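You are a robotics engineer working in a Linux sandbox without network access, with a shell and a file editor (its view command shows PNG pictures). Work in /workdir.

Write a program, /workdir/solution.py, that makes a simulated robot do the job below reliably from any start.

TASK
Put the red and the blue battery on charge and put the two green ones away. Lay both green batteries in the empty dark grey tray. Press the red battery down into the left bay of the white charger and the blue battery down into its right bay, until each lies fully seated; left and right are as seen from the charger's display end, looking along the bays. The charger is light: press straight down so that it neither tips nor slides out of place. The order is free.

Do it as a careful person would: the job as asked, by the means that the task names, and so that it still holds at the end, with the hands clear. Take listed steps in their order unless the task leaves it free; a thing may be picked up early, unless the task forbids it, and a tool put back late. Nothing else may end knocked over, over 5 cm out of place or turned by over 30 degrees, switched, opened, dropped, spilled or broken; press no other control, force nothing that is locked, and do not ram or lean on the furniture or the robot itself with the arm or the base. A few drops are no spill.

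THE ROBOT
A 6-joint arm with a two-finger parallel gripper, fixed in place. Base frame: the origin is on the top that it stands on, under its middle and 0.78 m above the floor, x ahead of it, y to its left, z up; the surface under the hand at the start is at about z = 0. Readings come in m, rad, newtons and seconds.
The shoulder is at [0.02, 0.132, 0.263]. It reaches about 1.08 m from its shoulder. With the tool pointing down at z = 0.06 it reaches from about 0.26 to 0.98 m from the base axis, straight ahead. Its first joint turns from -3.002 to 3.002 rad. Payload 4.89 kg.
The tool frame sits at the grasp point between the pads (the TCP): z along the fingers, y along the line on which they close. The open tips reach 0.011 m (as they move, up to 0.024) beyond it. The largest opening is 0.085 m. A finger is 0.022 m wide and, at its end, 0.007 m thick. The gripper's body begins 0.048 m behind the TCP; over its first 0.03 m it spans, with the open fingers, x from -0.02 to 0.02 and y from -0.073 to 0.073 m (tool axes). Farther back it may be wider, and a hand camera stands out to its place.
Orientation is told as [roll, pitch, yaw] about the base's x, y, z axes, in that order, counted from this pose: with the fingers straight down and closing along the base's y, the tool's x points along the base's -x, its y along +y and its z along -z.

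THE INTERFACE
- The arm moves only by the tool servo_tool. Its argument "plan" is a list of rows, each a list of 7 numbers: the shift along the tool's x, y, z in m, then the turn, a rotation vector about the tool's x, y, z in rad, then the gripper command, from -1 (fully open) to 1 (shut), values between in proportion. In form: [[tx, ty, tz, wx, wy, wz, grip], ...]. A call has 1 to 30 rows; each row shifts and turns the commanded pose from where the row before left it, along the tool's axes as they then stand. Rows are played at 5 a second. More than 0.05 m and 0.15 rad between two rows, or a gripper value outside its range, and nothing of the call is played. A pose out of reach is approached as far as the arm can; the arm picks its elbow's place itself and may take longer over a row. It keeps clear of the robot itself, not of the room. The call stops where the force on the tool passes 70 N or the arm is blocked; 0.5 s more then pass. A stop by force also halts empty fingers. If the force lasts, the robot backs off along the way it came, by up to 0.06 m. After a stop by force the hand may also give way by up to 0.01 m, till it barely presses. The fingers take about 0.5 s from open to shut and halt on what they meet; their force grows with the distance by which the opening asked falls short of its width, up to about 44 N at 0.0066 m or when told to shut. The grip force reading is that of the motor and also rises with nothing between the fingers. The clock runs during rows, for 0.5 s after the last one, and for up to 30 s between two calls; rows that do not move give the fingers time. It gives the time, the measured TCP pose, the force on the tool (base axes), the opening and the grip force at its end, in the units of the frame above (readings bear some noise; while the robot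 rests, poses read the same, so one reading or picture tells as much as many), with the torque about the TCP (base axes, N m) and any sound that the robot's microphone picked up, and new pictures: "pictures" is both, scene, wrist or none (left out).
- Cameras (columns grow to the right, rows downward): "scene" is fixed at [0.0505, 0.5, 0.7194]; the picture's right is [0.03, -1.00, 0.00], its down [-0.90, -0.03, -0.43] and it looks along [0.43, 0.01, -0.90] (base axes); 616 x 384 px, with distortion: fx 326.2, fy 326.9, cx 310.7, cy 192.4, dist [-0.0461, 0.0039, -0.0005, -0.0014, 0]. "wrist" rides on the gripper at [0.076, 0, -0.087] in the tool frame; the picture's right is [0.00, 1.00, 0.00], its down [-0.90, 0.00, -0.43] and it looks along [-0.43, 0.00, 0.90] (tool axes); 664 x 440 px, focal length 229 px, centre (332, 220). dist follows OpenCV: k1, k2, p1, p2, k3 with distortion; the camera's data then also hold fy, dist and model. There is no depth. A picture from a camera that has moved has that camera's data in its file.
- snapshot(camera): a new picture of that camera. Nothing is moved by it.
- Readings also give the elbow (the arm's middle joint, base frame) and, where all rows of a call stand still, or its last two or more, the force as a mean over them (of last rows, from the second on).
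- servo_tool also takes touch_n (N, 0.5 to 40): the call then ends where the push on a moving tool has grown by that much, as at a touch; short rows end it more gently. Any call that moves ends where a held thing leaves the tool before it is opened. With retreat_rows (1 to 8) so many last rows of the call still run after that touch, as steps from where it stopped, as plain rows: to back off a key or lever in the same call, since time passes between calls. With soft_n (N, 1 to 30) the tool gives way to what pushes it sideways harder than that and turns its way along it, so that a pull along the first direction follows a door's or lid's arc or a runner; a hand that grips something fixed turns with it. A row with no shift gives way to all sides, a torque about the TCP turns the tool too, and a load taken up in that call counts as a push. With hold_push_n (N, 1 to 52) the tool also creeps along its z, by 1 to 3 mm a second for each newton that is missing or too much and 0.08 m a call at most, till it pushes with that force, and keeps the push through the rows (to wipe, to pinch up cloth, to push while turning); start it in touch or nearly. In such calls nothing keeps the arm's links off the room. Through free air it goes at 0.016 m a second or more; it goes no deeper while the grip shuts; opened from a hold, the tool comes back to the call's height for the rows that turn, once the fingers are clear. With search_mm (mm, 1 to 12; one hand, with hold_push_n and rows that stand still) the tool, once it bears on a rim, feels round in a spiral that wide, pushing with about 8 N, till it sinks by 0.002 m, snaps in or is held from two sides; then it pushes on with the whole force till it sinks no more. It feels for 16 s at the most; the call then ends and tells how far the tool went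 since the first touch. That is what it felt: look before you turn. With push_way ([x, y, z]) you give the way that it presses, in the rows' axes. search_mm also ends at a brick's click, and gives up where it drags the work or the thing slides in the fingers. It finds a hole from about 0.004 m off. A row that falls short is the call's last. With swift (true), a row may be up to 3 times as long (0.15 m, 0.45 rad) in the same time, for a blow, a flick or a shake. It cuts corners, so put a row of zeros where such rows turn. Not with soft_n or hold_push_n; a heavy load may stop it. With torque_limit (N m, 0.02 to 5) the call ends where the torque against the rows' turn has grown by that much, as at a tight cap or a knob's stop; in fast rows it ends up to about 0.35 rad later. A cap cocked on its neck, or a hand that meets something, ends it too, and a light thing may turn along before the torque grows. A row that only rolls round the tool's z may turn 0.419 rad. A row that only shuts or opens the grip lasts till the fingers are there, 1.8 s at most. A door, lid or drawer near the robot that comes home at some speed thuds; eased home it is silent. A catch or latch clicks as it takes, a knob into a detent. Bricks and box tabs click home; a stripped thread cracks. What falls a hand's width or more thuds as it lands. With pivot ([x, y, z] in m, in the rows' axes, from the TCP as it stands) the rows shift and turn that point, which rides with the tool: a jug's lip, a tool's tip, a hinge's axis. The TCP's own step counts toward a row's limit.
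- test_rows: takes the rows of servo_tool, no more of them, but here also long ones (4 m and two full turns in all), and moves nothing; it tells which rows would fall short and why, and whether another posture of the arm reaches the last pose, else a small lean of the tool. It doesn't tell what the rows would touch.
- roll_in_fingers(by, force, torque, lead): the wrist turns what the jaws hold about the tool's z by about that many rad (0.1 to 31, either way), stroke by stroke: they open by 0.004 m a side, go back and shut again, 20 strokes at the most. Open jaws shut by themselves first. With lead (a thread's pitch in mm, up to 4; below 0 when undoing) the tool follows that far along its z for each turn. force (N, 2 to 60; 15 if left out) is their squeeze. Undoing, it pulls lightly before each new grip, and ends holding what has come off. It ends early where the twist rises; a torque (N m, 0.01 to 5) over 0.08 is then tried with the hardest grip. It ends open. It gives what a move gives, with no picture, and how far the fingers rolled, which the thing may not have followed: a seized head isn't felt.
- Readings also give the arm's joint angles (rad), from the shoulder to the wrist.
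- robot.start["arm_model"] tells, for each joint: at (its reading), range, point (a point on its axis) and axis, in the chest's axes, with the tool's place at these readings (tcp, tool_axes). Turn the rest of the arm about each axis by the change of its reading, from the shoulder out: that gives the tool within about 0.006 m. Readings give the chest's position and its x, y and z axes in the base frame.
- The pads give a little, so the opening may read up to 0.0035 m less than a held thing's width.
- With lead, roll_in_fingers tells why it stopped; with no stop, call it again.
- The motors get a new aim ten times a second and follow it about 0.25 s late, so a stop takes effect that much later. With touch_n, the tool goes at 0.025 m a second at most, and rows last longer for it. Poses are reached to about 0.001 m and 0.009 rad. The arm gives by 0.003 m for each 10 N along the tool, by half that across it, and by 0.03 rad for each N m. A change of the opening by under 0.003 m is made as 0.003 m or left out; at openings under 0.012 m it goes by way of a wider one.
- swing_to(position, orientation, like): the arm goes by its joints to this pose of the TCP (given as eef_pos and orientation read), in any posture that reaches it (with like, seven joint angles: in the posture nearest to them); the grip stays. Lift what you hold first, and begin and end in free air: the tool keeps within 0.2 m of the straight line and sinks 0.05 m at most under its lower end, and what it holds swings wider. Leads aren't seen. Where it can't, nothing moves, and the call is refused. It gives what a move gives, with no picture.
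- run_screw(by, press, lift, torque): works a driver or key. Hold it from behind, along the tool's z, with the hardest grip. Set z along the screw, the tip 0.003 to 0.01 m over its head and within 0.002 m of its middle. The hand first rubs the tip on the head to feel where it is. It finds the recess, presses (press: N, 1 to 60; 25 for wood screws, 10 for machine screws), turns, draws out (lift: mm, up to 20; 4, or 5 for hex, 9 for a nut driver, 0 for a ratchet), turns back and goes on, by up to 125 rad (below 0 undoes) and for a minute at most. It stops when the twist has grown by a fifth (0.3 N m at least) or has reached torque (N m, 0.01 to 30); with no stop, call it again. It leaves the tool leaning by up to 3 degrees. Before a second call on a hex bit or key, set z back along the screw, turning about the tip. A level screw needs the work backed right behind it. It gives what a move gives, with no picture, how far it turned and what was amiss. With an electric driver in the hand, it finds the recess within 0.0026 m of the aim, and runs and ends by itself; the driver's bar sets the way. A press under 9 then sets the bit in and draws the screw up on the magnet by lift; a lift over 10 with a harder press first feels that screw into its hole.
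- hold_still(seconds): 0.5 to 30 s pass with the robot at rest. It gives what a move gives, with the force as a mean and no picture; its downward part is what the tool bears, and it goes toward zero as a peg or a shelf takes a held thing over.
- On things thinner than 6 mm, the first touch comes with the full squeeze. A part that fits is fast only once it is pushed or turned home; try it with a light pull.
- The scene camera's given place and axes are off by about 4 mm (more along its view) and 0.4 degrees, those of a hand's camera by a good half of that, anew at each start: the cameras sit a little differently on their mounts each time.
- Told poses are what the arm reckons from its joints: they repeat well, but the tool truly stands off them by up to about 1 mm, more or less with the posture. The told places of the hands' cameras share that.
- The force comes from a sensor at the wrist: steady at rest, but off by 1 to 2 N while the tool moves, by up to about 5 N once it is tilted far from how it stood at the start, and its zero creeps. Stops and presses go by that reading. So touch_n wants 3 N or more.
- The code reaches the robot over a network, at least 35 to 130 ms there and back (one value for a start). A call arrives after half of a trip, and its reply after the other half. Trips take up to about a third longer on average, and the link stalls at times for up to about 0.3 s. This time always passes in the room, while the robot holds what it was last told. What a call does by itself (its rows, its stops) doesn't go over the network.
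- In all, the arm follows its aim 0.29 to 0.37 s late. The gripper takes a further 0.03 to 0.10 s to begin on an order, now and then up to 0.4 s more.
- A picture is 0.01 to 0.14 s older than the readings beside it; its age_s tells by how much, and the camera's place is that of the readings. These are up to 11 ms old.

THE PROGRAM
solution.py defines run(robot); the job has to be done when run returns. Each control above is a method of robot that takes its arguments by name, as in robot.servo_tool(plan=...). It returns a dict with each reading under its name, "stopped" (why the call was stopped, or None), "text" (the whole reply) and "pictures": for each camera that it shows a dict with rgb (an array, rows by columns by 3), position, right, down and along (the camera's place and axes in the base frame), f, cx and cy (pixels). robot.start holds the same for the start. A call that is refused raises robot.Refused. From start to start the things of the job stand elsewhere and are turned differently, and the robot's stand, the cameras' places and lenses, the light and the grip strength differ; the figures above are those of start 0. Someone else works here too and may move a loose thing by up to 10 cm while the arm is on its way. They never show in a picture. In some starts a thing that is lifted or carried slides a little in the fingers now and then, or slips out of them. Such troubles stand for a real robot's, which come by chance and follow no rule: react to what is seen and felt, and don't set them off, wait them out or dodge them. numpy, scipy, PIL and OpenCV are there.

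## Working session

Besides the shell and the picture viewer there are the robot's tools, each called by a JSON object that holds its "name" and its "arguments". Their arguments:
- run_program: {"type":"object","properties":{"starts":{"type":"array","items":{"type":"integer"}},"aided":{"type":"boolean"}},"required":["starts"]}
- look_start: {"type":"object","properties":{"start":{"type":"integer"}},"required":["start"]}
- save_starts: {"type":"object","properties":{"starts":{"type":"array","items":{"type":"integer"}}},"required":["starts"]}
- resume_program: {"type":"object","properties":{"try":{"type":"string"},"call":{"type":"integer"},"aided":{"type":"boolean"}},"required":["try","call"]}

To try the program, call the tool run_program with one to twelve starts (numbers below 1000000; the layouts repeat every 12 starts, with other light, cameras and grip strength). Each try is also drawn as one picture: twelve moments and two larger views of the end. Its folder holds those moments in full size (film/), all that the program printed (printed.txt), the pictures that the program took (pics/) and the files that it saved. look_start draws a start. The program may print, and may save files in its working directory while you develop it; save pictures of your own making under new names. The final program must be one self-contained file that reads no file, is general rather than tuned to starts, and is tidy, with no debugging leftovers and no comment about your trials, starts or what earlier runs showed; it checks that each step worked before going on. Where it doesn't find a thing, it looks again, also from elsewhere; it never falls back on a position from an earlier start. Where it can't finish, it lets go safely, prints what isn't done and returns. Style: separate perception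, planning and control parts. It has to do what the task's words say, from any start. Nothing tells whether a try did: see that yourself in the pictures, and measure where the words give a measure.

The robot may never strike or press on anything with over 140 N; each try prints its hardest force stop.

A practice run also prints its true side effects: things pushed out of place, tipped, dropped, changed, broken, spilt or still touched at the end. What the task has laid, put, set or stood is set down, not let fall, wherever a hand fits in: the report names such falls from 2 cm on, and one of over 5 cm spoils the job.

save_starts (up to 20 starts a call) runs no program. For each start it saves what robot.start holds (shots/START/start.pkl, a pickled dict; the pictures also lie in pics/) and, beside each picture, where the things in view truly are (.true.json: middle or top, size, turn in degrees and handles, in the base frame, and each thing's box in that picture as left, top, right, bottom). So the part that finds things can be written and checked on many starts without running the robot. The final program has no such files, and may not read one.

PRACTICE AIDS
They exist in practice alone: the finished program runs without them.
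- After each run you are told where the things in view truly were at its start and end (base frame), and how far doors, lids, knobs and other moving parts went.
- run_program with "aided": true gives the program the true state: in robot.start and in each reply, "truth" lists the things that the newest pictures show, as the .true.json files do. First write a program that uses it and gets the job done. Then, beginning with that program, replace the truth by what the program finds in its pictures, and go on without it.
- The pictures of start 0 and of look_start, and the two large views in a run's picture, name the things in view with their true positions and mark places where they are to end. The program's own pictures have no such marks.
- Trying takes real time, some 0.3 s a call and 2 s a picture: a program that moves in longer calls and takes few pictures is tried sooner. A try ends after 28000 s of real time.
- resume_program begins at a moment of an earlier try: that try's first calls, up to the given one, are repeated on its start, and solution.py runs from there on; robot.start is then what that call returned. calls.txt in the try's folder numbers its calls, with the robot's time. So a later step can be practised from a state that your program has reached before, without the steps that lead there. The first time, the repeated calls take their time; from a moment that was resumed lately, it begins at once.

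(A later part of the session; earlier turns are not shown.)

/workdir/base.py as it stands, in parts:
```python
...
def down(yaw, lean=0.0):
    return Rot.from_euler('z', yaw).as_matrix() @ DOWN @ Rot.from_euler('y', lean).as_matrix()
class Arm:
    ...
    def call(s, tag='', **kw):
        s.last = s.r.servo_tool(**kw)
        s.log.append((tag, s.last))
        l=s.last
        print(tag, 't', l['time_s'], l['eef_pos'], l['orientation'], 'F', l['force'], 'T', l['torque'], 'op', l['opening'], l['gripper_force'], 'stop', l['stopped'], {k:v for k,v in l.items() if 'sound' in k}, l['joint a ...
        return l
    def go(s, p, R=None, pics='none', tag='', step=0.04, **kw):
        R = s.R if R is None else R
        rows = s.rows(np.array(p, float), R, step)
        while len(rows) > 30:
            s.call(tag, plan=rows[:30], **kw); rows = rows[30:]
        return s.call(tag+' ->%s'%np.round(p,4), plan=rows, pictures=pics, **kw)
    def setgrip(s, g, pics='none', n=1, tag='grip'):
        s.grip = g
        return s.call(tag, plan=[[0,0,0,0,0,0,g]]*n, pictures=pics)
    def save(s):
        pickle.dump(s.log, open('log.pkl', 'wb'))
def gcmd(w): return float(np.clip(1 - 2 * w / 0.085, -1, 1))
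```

```bash
cd /workdir; ls -R runs/002_start0 | head -80; head -40 runs/002_start0/printed.txt; cat runs/002_start0/calls.txt | cut -c1-200
```

```text
runs/002_start0:
calls.txt
film
film.png
log.pkl
pics
printed.txt
solution.py

runs/002_start0/film:
00_0s.png
01_4s.png
02_5s.png
03_7s.png
04_9s.png
05_10s.png
06_20s.png
07_23s.png
08_24s.png
09_28s.png
10_31s.png
11_31s.png

runs/002_start0/pics:
000_scene.json
000_scene.png
000_wrist.json
000_wrist.png
001_scene.json
001_scene.png
001_wrist.json
001_wrist.png
002_scene.json
002_scene.png
002_wrist.json
002_wrist.png
003_scene.json
003_scene.png
003_wrist.json
003_wrist.png
004_scene.json
004_scene.png
004_wrist.json
004_wrist.png
005_scene.json
005_scene.png
005_wrist.json
005_wrist.png
006_wrist.json
006_wrist.png
007_wrist.json
007_wrist.png
008_wrist.json
008_wrist.png
009_scene.json
009_scene.png
009_wrist.json
009_wrist.png
011_scene.json
011_scene.png
011_wrist.json
011_wrist.png
012_scene.json
012_scene.png
012_wrist.json
012_wrist.png
013_scene.json
013_scene.png
013_wrist.json
013_wrist.png
014_scene.json
014_scene.png
014_wrist.json
014_wrist.png
015_scene.json
015_scene.png
015_wrist.json
015_wrist.png
<class 'list'> [{'name': 'rechargeable battery', 'centre': [-0.001, 0.833, 0.007], 'size': [0.014, 0.05, 0.014], 'yaw': -30.0, 'tilt': 0, 'foot_top_z': [0.0, 0.014]}, {'name': 'battery tray', 'top': [0.185, 0.85, 0.003], 'size': [0.09, 0.066], 'yaw': -90.0}, {'name': 'rechargeable battery', 'centre': [0.018, 0.667, 0.007], 'size': [0.014, 0.05, 0.014], 'yaw': -105.0, 'tilt': 0, 'foot_top_z': [0.0, 0.014]}, {'name': 'aa battery', 'centre': [0.143, 0.729, 0.007], 'size': [0.05, 0.014, 0.015], 'yaw': 160.0, 'tilt': 0, 'foot_top_z': [0.0, 0.015]}, {'name': 'left charger bay', 'top': [0.286, 0.748, 0.02], 'size':
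 ->[0.136 0.73  0.22 ] t 3.6 [0.135, 0.73, 0.2208] [-0.002, 0.0, 0.0] F [-0.1, -1.0, 0.2] T [0.13, -0.01, 0.0] op 0.0852 0.1 stop None {} [1.285, 0.646, 0.0, 1.29, 1.934, 1.571, 1.285]
time_s: 3.6
eef_pos: [0.135, 0.73, 0.2208]
orientation: [-0.002, 0.0, 0.0]
force: [-0.1, -1.0, 0.2]
torque: [0.13, -0.01, 0.0]
opening: 0.0852
gripper_force: 0.1
joint angles: [1.285, 0.646, 0.0, 1.29, 1.934, 1.571, 1.285]
elbow: [0.125, 0.2471, 0.6029]
joints allow a turn about the tool's z of: [1.745, -4.189]
chest position: [0.0, 0.0001, 0.263]
chest axes: [[1.0, 0.0001, 0.0], [-0.0001, 1.0, 0.0], [0.0, 0.0, 1.0]]
 ->[0.136 0.73  0.22 ] t 5.1 [0.1338, 0.7297, 0.218] [-0.002, 0.441, 0.003] F [-3.6, 0.9, -3.4] T [-0.11, -0.22, 0.04] op 0.0852 0.0 stop None {} [1.154, 0.696, 0.0, 1.222, 1.726, 1.171, 1.112]
 ->[0.136 0.73  0.22 ] t 7.4 [0.1378, 0.73, 0.2219] [0.007, -0.436, -0.002] F [0.1, 0.2, 0.3] T [0.05, 0.01, 0.0] op 0.0852 0.1 stop None {} [1.419, 0.661, 0.0, 1.342, 2.08, 2.002, 1.403]
 ->[0.286 0.73  0.12 ] t 9.2 [0.2875, 0.7287, 0.1198] [0.002, -0.004, 0.0] F [-0.3, -0.3, 0.3] T [0.05, -0.05, 0.0] op 0.0852 0.1 stop None {} [1.093, 0.815, 0.0, 1.269, 2.087, 1.573, 1.091]
 ->[0.286 0.73  0.06 ] t 10.3 [0.2853, 0.7305, 0.0605] [-0.005, -0.005, 0.0] F [-0.2, -0.4, 0.6] T [0.04, -0.06, 0.01] op 0.0852 0.2 stop None {} [1.098, 0.899, 0.0, 1.283, 2.178, 1.578, 1.098]
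grip t 11.6 [0.2854, 0.7302, 0.0601] [-0.005, 0.002, 0.0] F [-0.3, -0.4, 0.6] T [0.07, -0.06, 0.02] op 0.0404 0.0 stop None {} [1.096, 0.899, 0.0, 1.281, 2.175, 1.571, 1.094]
grip t 12.7 [0.2854, 0.7302, 0.06] [-0.005, 0.002, 0.0] F [-0.4, -0.2, 0.7] T [0.04, -0.06, 0.02] op 0.0252 0.0 stop None {} [1.096, 0.899, 0.0, 1.281, 2.175, 1.571, 1.094]
grip t 13.8 [0.2854, 0.7302, 0.06] [-0.005, 0.002, 0.0] F [0.2, -0.3, 0.6] T [0.06, 0.02, 0.02] op 0.0144 0.1 stop None {} [1.096, 0.899, 0.0, 1.281, 2.175, 1.571, 1.094]
grip t 14.9 [0.2854, 0.7302, 0.06] [-0.005, 0.002, 0.0] F [-0.3, -0.3, 0.8] T [0.05, -0.05, 0.01] op 0.0 32.6 stop None {} [1.096, 0.899, 0.0, 1.281, 2.175, 1.571, 1.094]
grip t 16.5 [0.2854, 0.7304, 0.06] [-0.005, 0.002, 0.0] F [0.0, -0.4, 0.6] T [0.07, -0.01, 0.01] op 0.0852 0.0 stop None {} [1.096, 0.899, 0.0, 1.281, 2.175, 1.571, 1.094]
 ->[0.286 0.73  0.07 ] t 20.0 [0.2854, 0.7301, 0.07] [-0.004, 0.004, 1.567] F [-0.4, -0.5, -0.4] T [0.07, -0.07, -0.02] op 0.0852 0.0 stop None {} [1.096, 0.883, 0.0, 1.285, 2.168, 1.576, -0.471]
 ->[0.286 0.73  0.07 ] t 23.3 [0.2855, 0.7303, 0.0698] [-0.002, 0.001, 3.1] F [-0.5, -0.4, 0.3] T [0.04, -0.05, -0.01] op 0.0852 0.0 stop None {} [1.096, 0.883, 0.0, 1.288, 2.173, 1.573, -2.005]
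 ->[0.236 0.73  0.05 ] t 24.4 [0.2363, 0.7299, 0.0504] [0.0, -0.004, 3.098] F [0.7, -0.7, 0.0] T [0.12, 0.08, 0.0] op 0.0852 0.1 stop None {} [1.154, 0.885, 0.0, 1.346, 2.229, 1.567, -1.944]
 ->[0.156 0.73  0.05 ] t 27.9 [0.156, 0.7292, 0.0503] [0.0, -0.005, 1.501] F [0.3, -0.1, 0.3] T [0.01, 0.04, 0.0] op 0.0852 0.0 stop None {} [1.257, 0.853, 0.0, 1.41, 2.271, 1.571, -0.244]
 ->[0.066 0.73  0.05 ] t 31.3 [0.0657, 0.7297, 0.0502] [-0.002, -0.003, -0.002] F [0.4, -0.3, 0.1] T [0.06, 0.06, 0.0] op 0.0852 0.1 stop None {} [1.381, 0.845, 0.0, 1.426, 2.271, 1.576, 1.381]
1 3.6 s servo_tool
2 5.1 s servo_tool
3 7.4 s servo_tool
4 9.2 s servo_tool
5 10.3 s servo_tool
6 11.6 s servo_tool
7 12.7 s servo_tool
8 13.8 s servo_tool
9 14.9 s servo_tool
10 16.5 s servo_tool
11 20.0 s servo_tool
12 23.3 s servo_tool
13 24.4 s servo_tool
14 27.9 s servo_tool
15 31.3 s servo_tool
```

View /workdir/runs/002_start0/film.png

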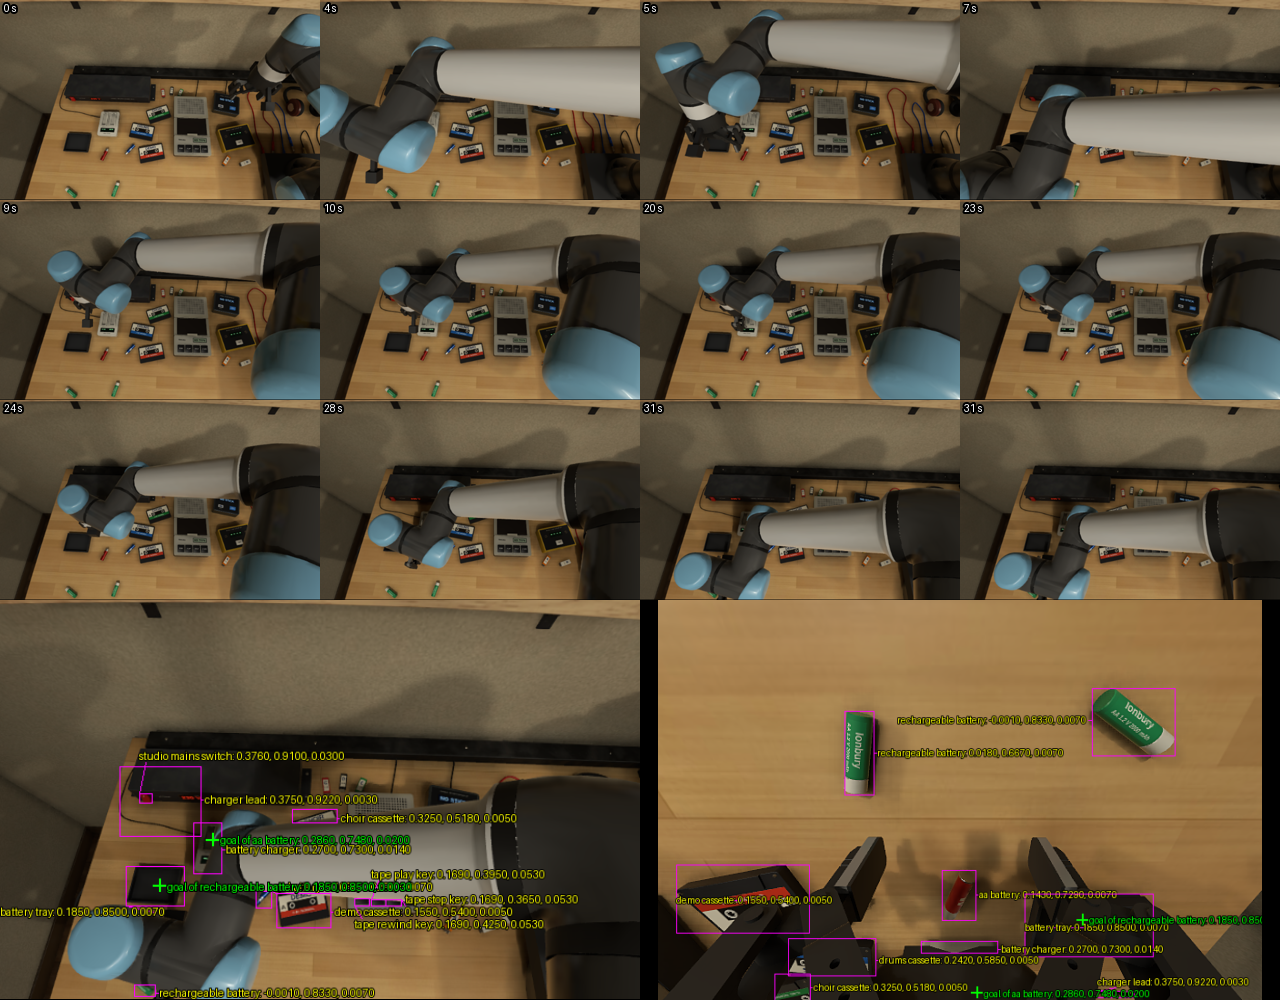

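```bash
cd /workdir; cat > mont.py <<'EOF'
import sys,cv2,numpy as np,glob
# usage: mont.py out cols scale crop(x0,y0,x1,y1|-) files...
out,cols,sc,crop=sys.argv[1],int(sys.argv[2]),float(sys.argv[3]),sys.argv[4]
ims=[]
for f in sys.argv[5:]:
    im=cv2.imread(f)
    if crop!='-':
        x0,y0,x1,y1=map(int,crop.split(','));im=im[y0:y1,x0:x1]
    im=cv2.resize(im,None,fx=sc,fy=sc,interpolation=cv2.INTER_CUBIC if sc>=1 else cv2.INTER_AREA)
    cv2.putText(im,f.replace('runs/','').replace('pics/','').replace('.png',''),(4,14),0,0.45,(0,255,255),1)
    ims.append(im)
H=max(i.shape[0] for i in ims);W=max(i.shape[1] for i in ims)
ims=[cv2.copyMakeBorder(i,0,H-i.shape[0],0,W-i.shape[1],0) for i in ims]
while len(ims)%cols: ims.append(ims[0]*0)
cv2.imwrite(out,np.vstack([np.hstack(ims[j:j+cols]) for j in range(0,len(ims),cols)]))
EOF
P=runs/002_start0/pics; python3 mont.py v/a.png 3 1 - $P/{001,002,003,004,005,009,011,013,014}_wrist.png; python3 mont.py v/b.png 2 3 190,70,480,330 $P/{005,011,012,013}_wrist.png
```

```text
(no output)
```

View /workdir/v/a.png

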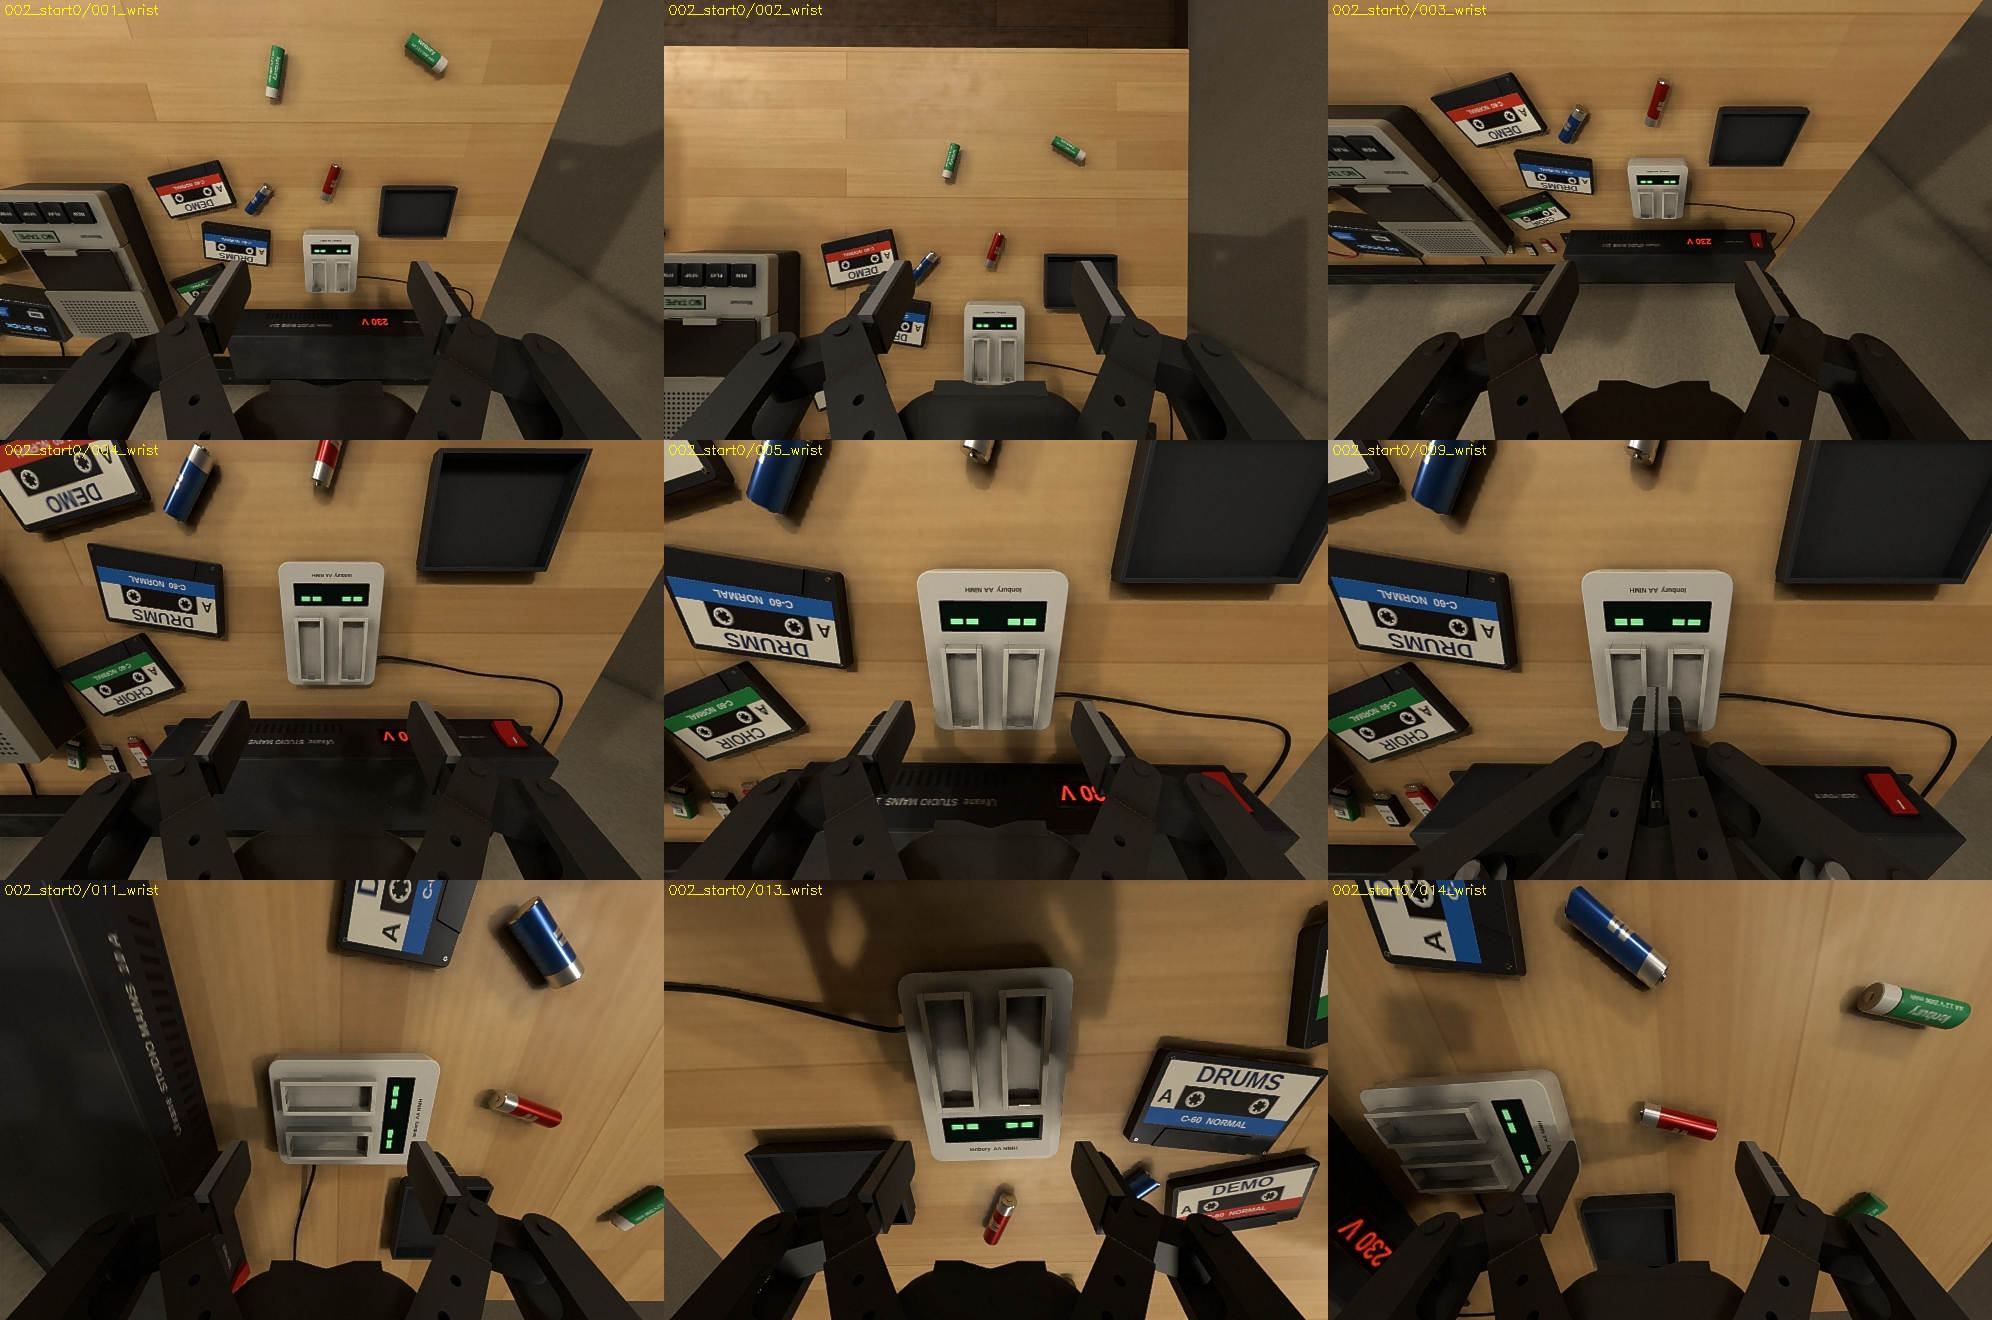

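View /workdir/v/b.png

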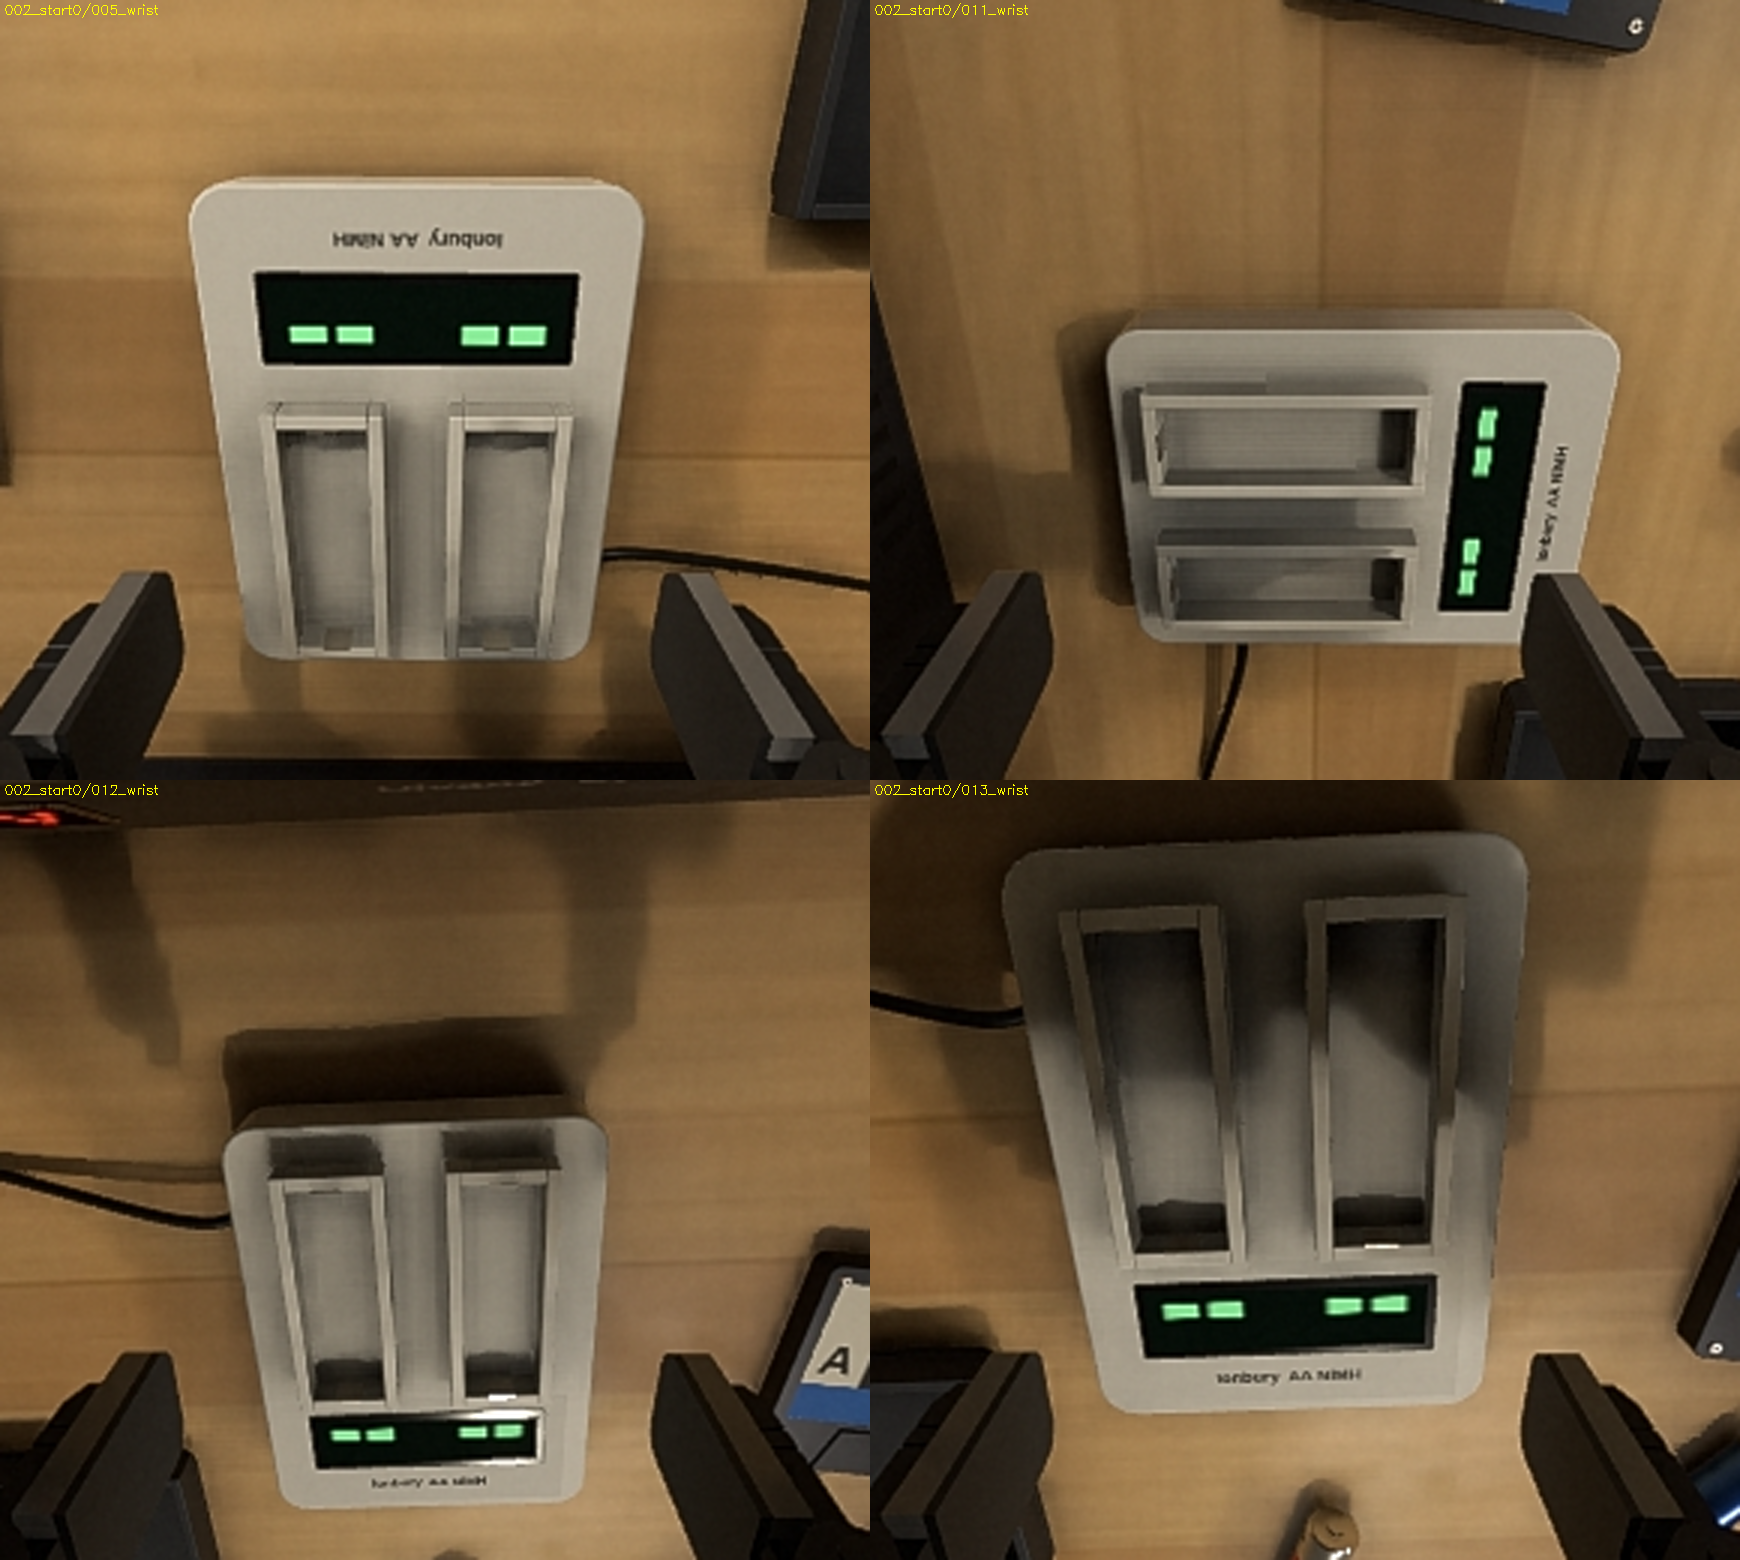

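```bash
cd /workdir; cat >> base.py <<'EOF'
Z=np.array([0,0,1.])
def show(a):
    for t in a.last.get('truth',[]):
        if t['name'] in('aa battery','battery charger'): print('    ',t['name'],t['centre'],t['yaw'],t.get('tilt'),t.get('foot_top_z'))
EOF
cat base.py > solution.py; cat >> solution.py <<'EOF'
def run(robot):
    a = Arm(robot)
    T = robot.start['truth']
    bays = [[t for t in T if t['name']==n+' charger bay'][0] for n in ('left','right')]
    bats = [t for t in T if t['name']=='aa battery']
    for bay,b,off in zip(bays,bats,(0,-0.001)):
        yaw = np.radians(bay['yaw']+90); u = np.array([np.cos(yaw), np.sin(yaw), 0])
        by=np.radians(b['yaw']); by=(by+np.pi/2)%np.pi-np.pi/2
        c=np.array(b['centre'])*[1,1,0]
        a.grip=gcmd(0.035)
        a.go(c+0.08*Z,down(by))
        a.go(c+0.06*Z,down(by),'wrist')
        a.go(c+0.027*Z,down(by),'wrist',step=0.01)
        a.setgrip(1,'wrist'); show(a)
        a.go(c+0.08*Z,down(by),'wrist'); show(a)
        g=np.array(bay['top'])*[1,1,0]+off*u
        a.go(g+0.08*Z,down(yaw))
        a.go(g+0.062*Z,down(yaw),'both',step=0.005); show(a)
        a.go(g+0.040*Z,down(yaw),'wrist',step=0.001,touch_n=4); show(a)
        print(a.last['text'])
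        a.setgrip(gcmd(0.02),'wrist'); show(a)
        a.go(g+0.075*Z,down(yaw),'wrist',step=0.01); show(a)
        a.setgrip(1)
        g=g-0.008*u
        a.go(g+0.07*Z,down(yaw),step=0.005)
        a.go(g+0.045*Z,down(yaw),'wrist',step=0.001,touch_n=3); show(a)
        for k in range(16):
            a.call('press',plan=[[0,0,0.001,0,0,0,1]],pictures='wrist' if k%2 else 'none'); show(a)
            if 'sound' in a.last['text']: print(a.last['text'], a.last.keys())
            if a.last['force'][2]>30: break
        a.go(g+0.08*Z,down(yaw),step=0.01)
        a.setgrip(-1,'wrist'); show(a)
    a.save()
EOF
```

```text
(no output)
```

{"name": "run_program", "arguments": {"starts": [0], "aided": true}}

```text
start 0: the program ran to its end; ended at 78 s after 60 calls; force stops 0; side effects: none; picture: runs/003_start0/film.png
truly, at the start (base frame, m): rechargeable battery middle [-0.001, 0.833, 0.007], turned -30.0 degrees; battery tray top [0.185, 0.85, 0.003], turned -90.0 degrees; rechargeable battery middle [0.018, 0.667, 0.007], turned -105.0 degrees; aa battery middle [0.143, 0.729, 0.007], turned 160.0 degrees; left charger bay top [0.286, 0.748, 0.02], turned -90.0 degrees; aa battery middle [0.166, 0.629, 0.007], turned -40.0 degrees; right charger bay top [0.286, 0.712, 0.02], turned -90.0 degrees; copy key middle [0.35, 0.193, 0.036], slid to -0.0 (shut 0.0, open 0.002); back-up dock middle [0.375, 0.215, 0.017], turned -101.0 degrees; test key middle [0.201, 0.19, 0.043], slid to -0.0 (shut 0.0, open 0.002); cable tester middle [0.222, 0.195, 0.02], turned -77.0 degrees; cassette lid middle [0.255, 0.38, 0.052], turned to 0.0 degrees (shut 0.0, open 95.0); tape forward key middle [0.169, 0.335, 0.053], slid to -0.0 (shut 0.0, open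 0.003); cassette recorder middle [0.27, 0.38, 0.025], turned -90.0 degrees; dock lead middle [0.466, 0.197, 0.007]; tape stop key middle [0.169, 0.365, 0.053], slid to -0.0 (shut 0.0, open 0.003)
truly, at the end (base frame, m): rechargeable battery middle [-0.001, 0.833, 0.007], turned -30.0 degrees; battery tray top [0.185, 0.85, 0.003], turned -90.0 degrees; rechargeable battery middle [0.018, 0.667, 0.007], turned -105.0 degrees; aa battery middle [0.285, 0.748, 0.027], turned 180.0 degrees; left charger bay top [0.286, 0.748, 0.02], turned -90.0 degrees; aa battery middle [0.285, 0.71, 0.027], turned 0.0 degrees; right charger bay top [0.286, 0.712, 0.02], turned -90.0 degrees; battery charger middle [0.27, 0.73, 0.014], turned -90.0 degrees; drums cassette middle [0.242, 0.585, 0.005], turned -99.0 degrees; battery tray middle [0.185, 0.85, 0.007], turned -90.0 degrees; choir cassette middle [0.325, 0.518, 0.005], turned -69.0 degrees; demo cassette middle [0.155, 0.54, 0.005], turned -77.0 degrees; studio mains switch middle [0.376, 0.91, 0.03], turned to 14.0 degrees (shut -14.0, open 14.0); charger lead middle [0.375, 0.922, 0.003]; red memory stick middle [0.433, 0.501, 0.004], turned -82.0 degrees; tape rewind key middle [0.169, 0.425, 0.053], slid to -0.0 (shut 0.0, open 0.003)
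truly, parts that move: copy key slides from 0 (shut) to 2 (open) mm: -0 at the start, -0 to -0 on the way, -0 at the end; test key slides from 0 (shut) to 2 (open) mm: -0 at the start, -0 to -0 on the way, -0 at the end; cassette lid turns from 0 (shut) to 95 (open) degrees: 0 at the start, 0 to 0 on the way, 0 at the end; tape forward key slides from 0 (shut) to 3 (open) mm: -0 at the start, -0 to -0 on the way, -0 at the end; tape stop key slides from 0 (shut) to 3 (open) mm: -0 at the start, -0 to -0 on the way, -0 at the end; studio mains switch turns from -14 (shut) to 14 (open) degrees: 14 at the start, 14 to 14 on the way, 14 at the end; tape rewind key slides from 0 (shut) to 3 (open) mm: -0 at the start, -0 to -0 on the way, -0 at the end; tape play key slides from 0 (shut) to 3 (open) mm: -0 at the start, -0 to -0 on the way, -0 at the end
.749, 0.027] -180.0 13 [0.019, 0.036]
     aa battery [0.286, 0.712, 0.027] 0.0 7 [0.019, 0.035]
     battery charger [0.27, 0.73, 0.014] -90.0 0 [0.0, 0.028]
press t 71.2 [0.2774, 0.7136, 0.0577] [-0.002, 0.002, 0.002] F [-3.4, -3.0, 23.0] T [-0.02, 0.03, -0.01] op 0.0 35.2 stop None {} [1.094, 0.866, 0.0, 1.36, 2.222, 1.569, 1.093]
     aa battery [0.286, 0.749, 0.027] -180.0 13 [0.019, 0.036]
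     aa battery [0.286, 0.712, 0.027] 0.0 3 [0.02, 0.035]
     battery charger [0.27, 0.73, 0.014] -90.0 0 [0.0, 0.028]
press t 72.1 [0.2774, 0.7135, 0.0577] [-0.002, 0.002, 0.002] F [-1.4, -3.2, 24.7] T [-0.04, 0.01, -0.02] op 0.0 34.1 stop None {} [1.094, 0.866, 0.0, 1.361, 2.224, 1.571, 1.093]
     aa battery [0.286, 0.749, 0.027] -180.0 13 [0.019, 0.036]
     aa battery [0.286, 0.712, 0.027] 0.0 4 [0.019, 0.035]
     battery charger [0.27, 0.73, 0.014] -90.0 0 [0.0, 0.028]
press t 73.0 [0.2774, 0.7135, 0.0577] [-0.002, 0.0, 0.002] F [-1.5, -3.1, 26.5] T [-0.09, 0.03, 0.01] op 0.0 34.2 stop None {} [1.094, 0.866, 0.0, 1.361, 2.225, 1.571, 1.093]
     aa battery [0.286, 0.749, 0.027] -180.0 13 [0.019, 0.036]
     aa battery [0.286, 0.712, 0.027] 0.0 4 [0.019, 0.035]
     battery charger [0.27, 0.73, 0.014] -90.0 0 [0.0, 0.028]
press t 73.9 [0.2774, 0.7137, 0.0577] [0.0, 0.0, 0.002] F [-1.6, -3.2, 28.4] T [-0.09, 0.05, 0.0] op 0.0 35.6 stop None {} [1.094, 0.866, 0.0, 1.361, 2.225, 1.571, 1.093]
     aa battery [0.286, 0.749, 0.027] -180.0 13 [0.019, 0.036]
     aa battery [0.286, 0.712, 0.027] 0.0 3 [0.02, 0.035]
     battery charger [0.27, 0.73, 0.014] -90.0 0 [0.0, 0.028]
press t 74.8 [0.2772, 0.7144, 0.0578] [0.0, 0.0, 0.002] F [-1.9, -2.7, 30.2] T [-0.03, 0.05, -0.01] op 0.0 35.0 stop None {} [1.094, 0.866, 0.0, 1.36, 2.225, 1.571, 1.093]
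     aa battery [0.286, 0.749, 0.027] -180.0 13 [0.019, 0.036]
     aa battery [0.286, 0.712, 0.027] 0.0 0 [0.02, 0.034]
     battery charger [0.27, 0.73, 0.014] -90.0 0 [0.0, 0.028]
 ->[0.277 0.712 0.08 ] t 76.1 [0.2766, 0.7096, 0.0646] [-0.007, 0.005, 0.002] F [-0.2, -0.3, -0.2] T [0.02, -0.03, -0.02] op 0.0 35.4 stop None {} [1.093, 0.848, 0.0, 1.37, 2.21, 1.569, 1.091]
grip t 77.6 [0.2765, 0.7094, 0.065] [-0.007, 0.005, -0.004] F [0.0, -0.3, -0.6] T [0.03, 0.02, -0.01] op 0.0852 0.1 stop None {} [1.093, 0.848, 0.0, 1.37, 2.21, 1.569, 1.096]
     aa battery [0.285, 0.748, 0.027] 180.0 12 [0.019, 0.036]
     aa battery [0.285, 0.71, 0.027] 0.0 13 [0.018, 0.036]
     battery charger [0.27, 0.73, 0.014] -90.0 0 [0.0, 0.028]
```

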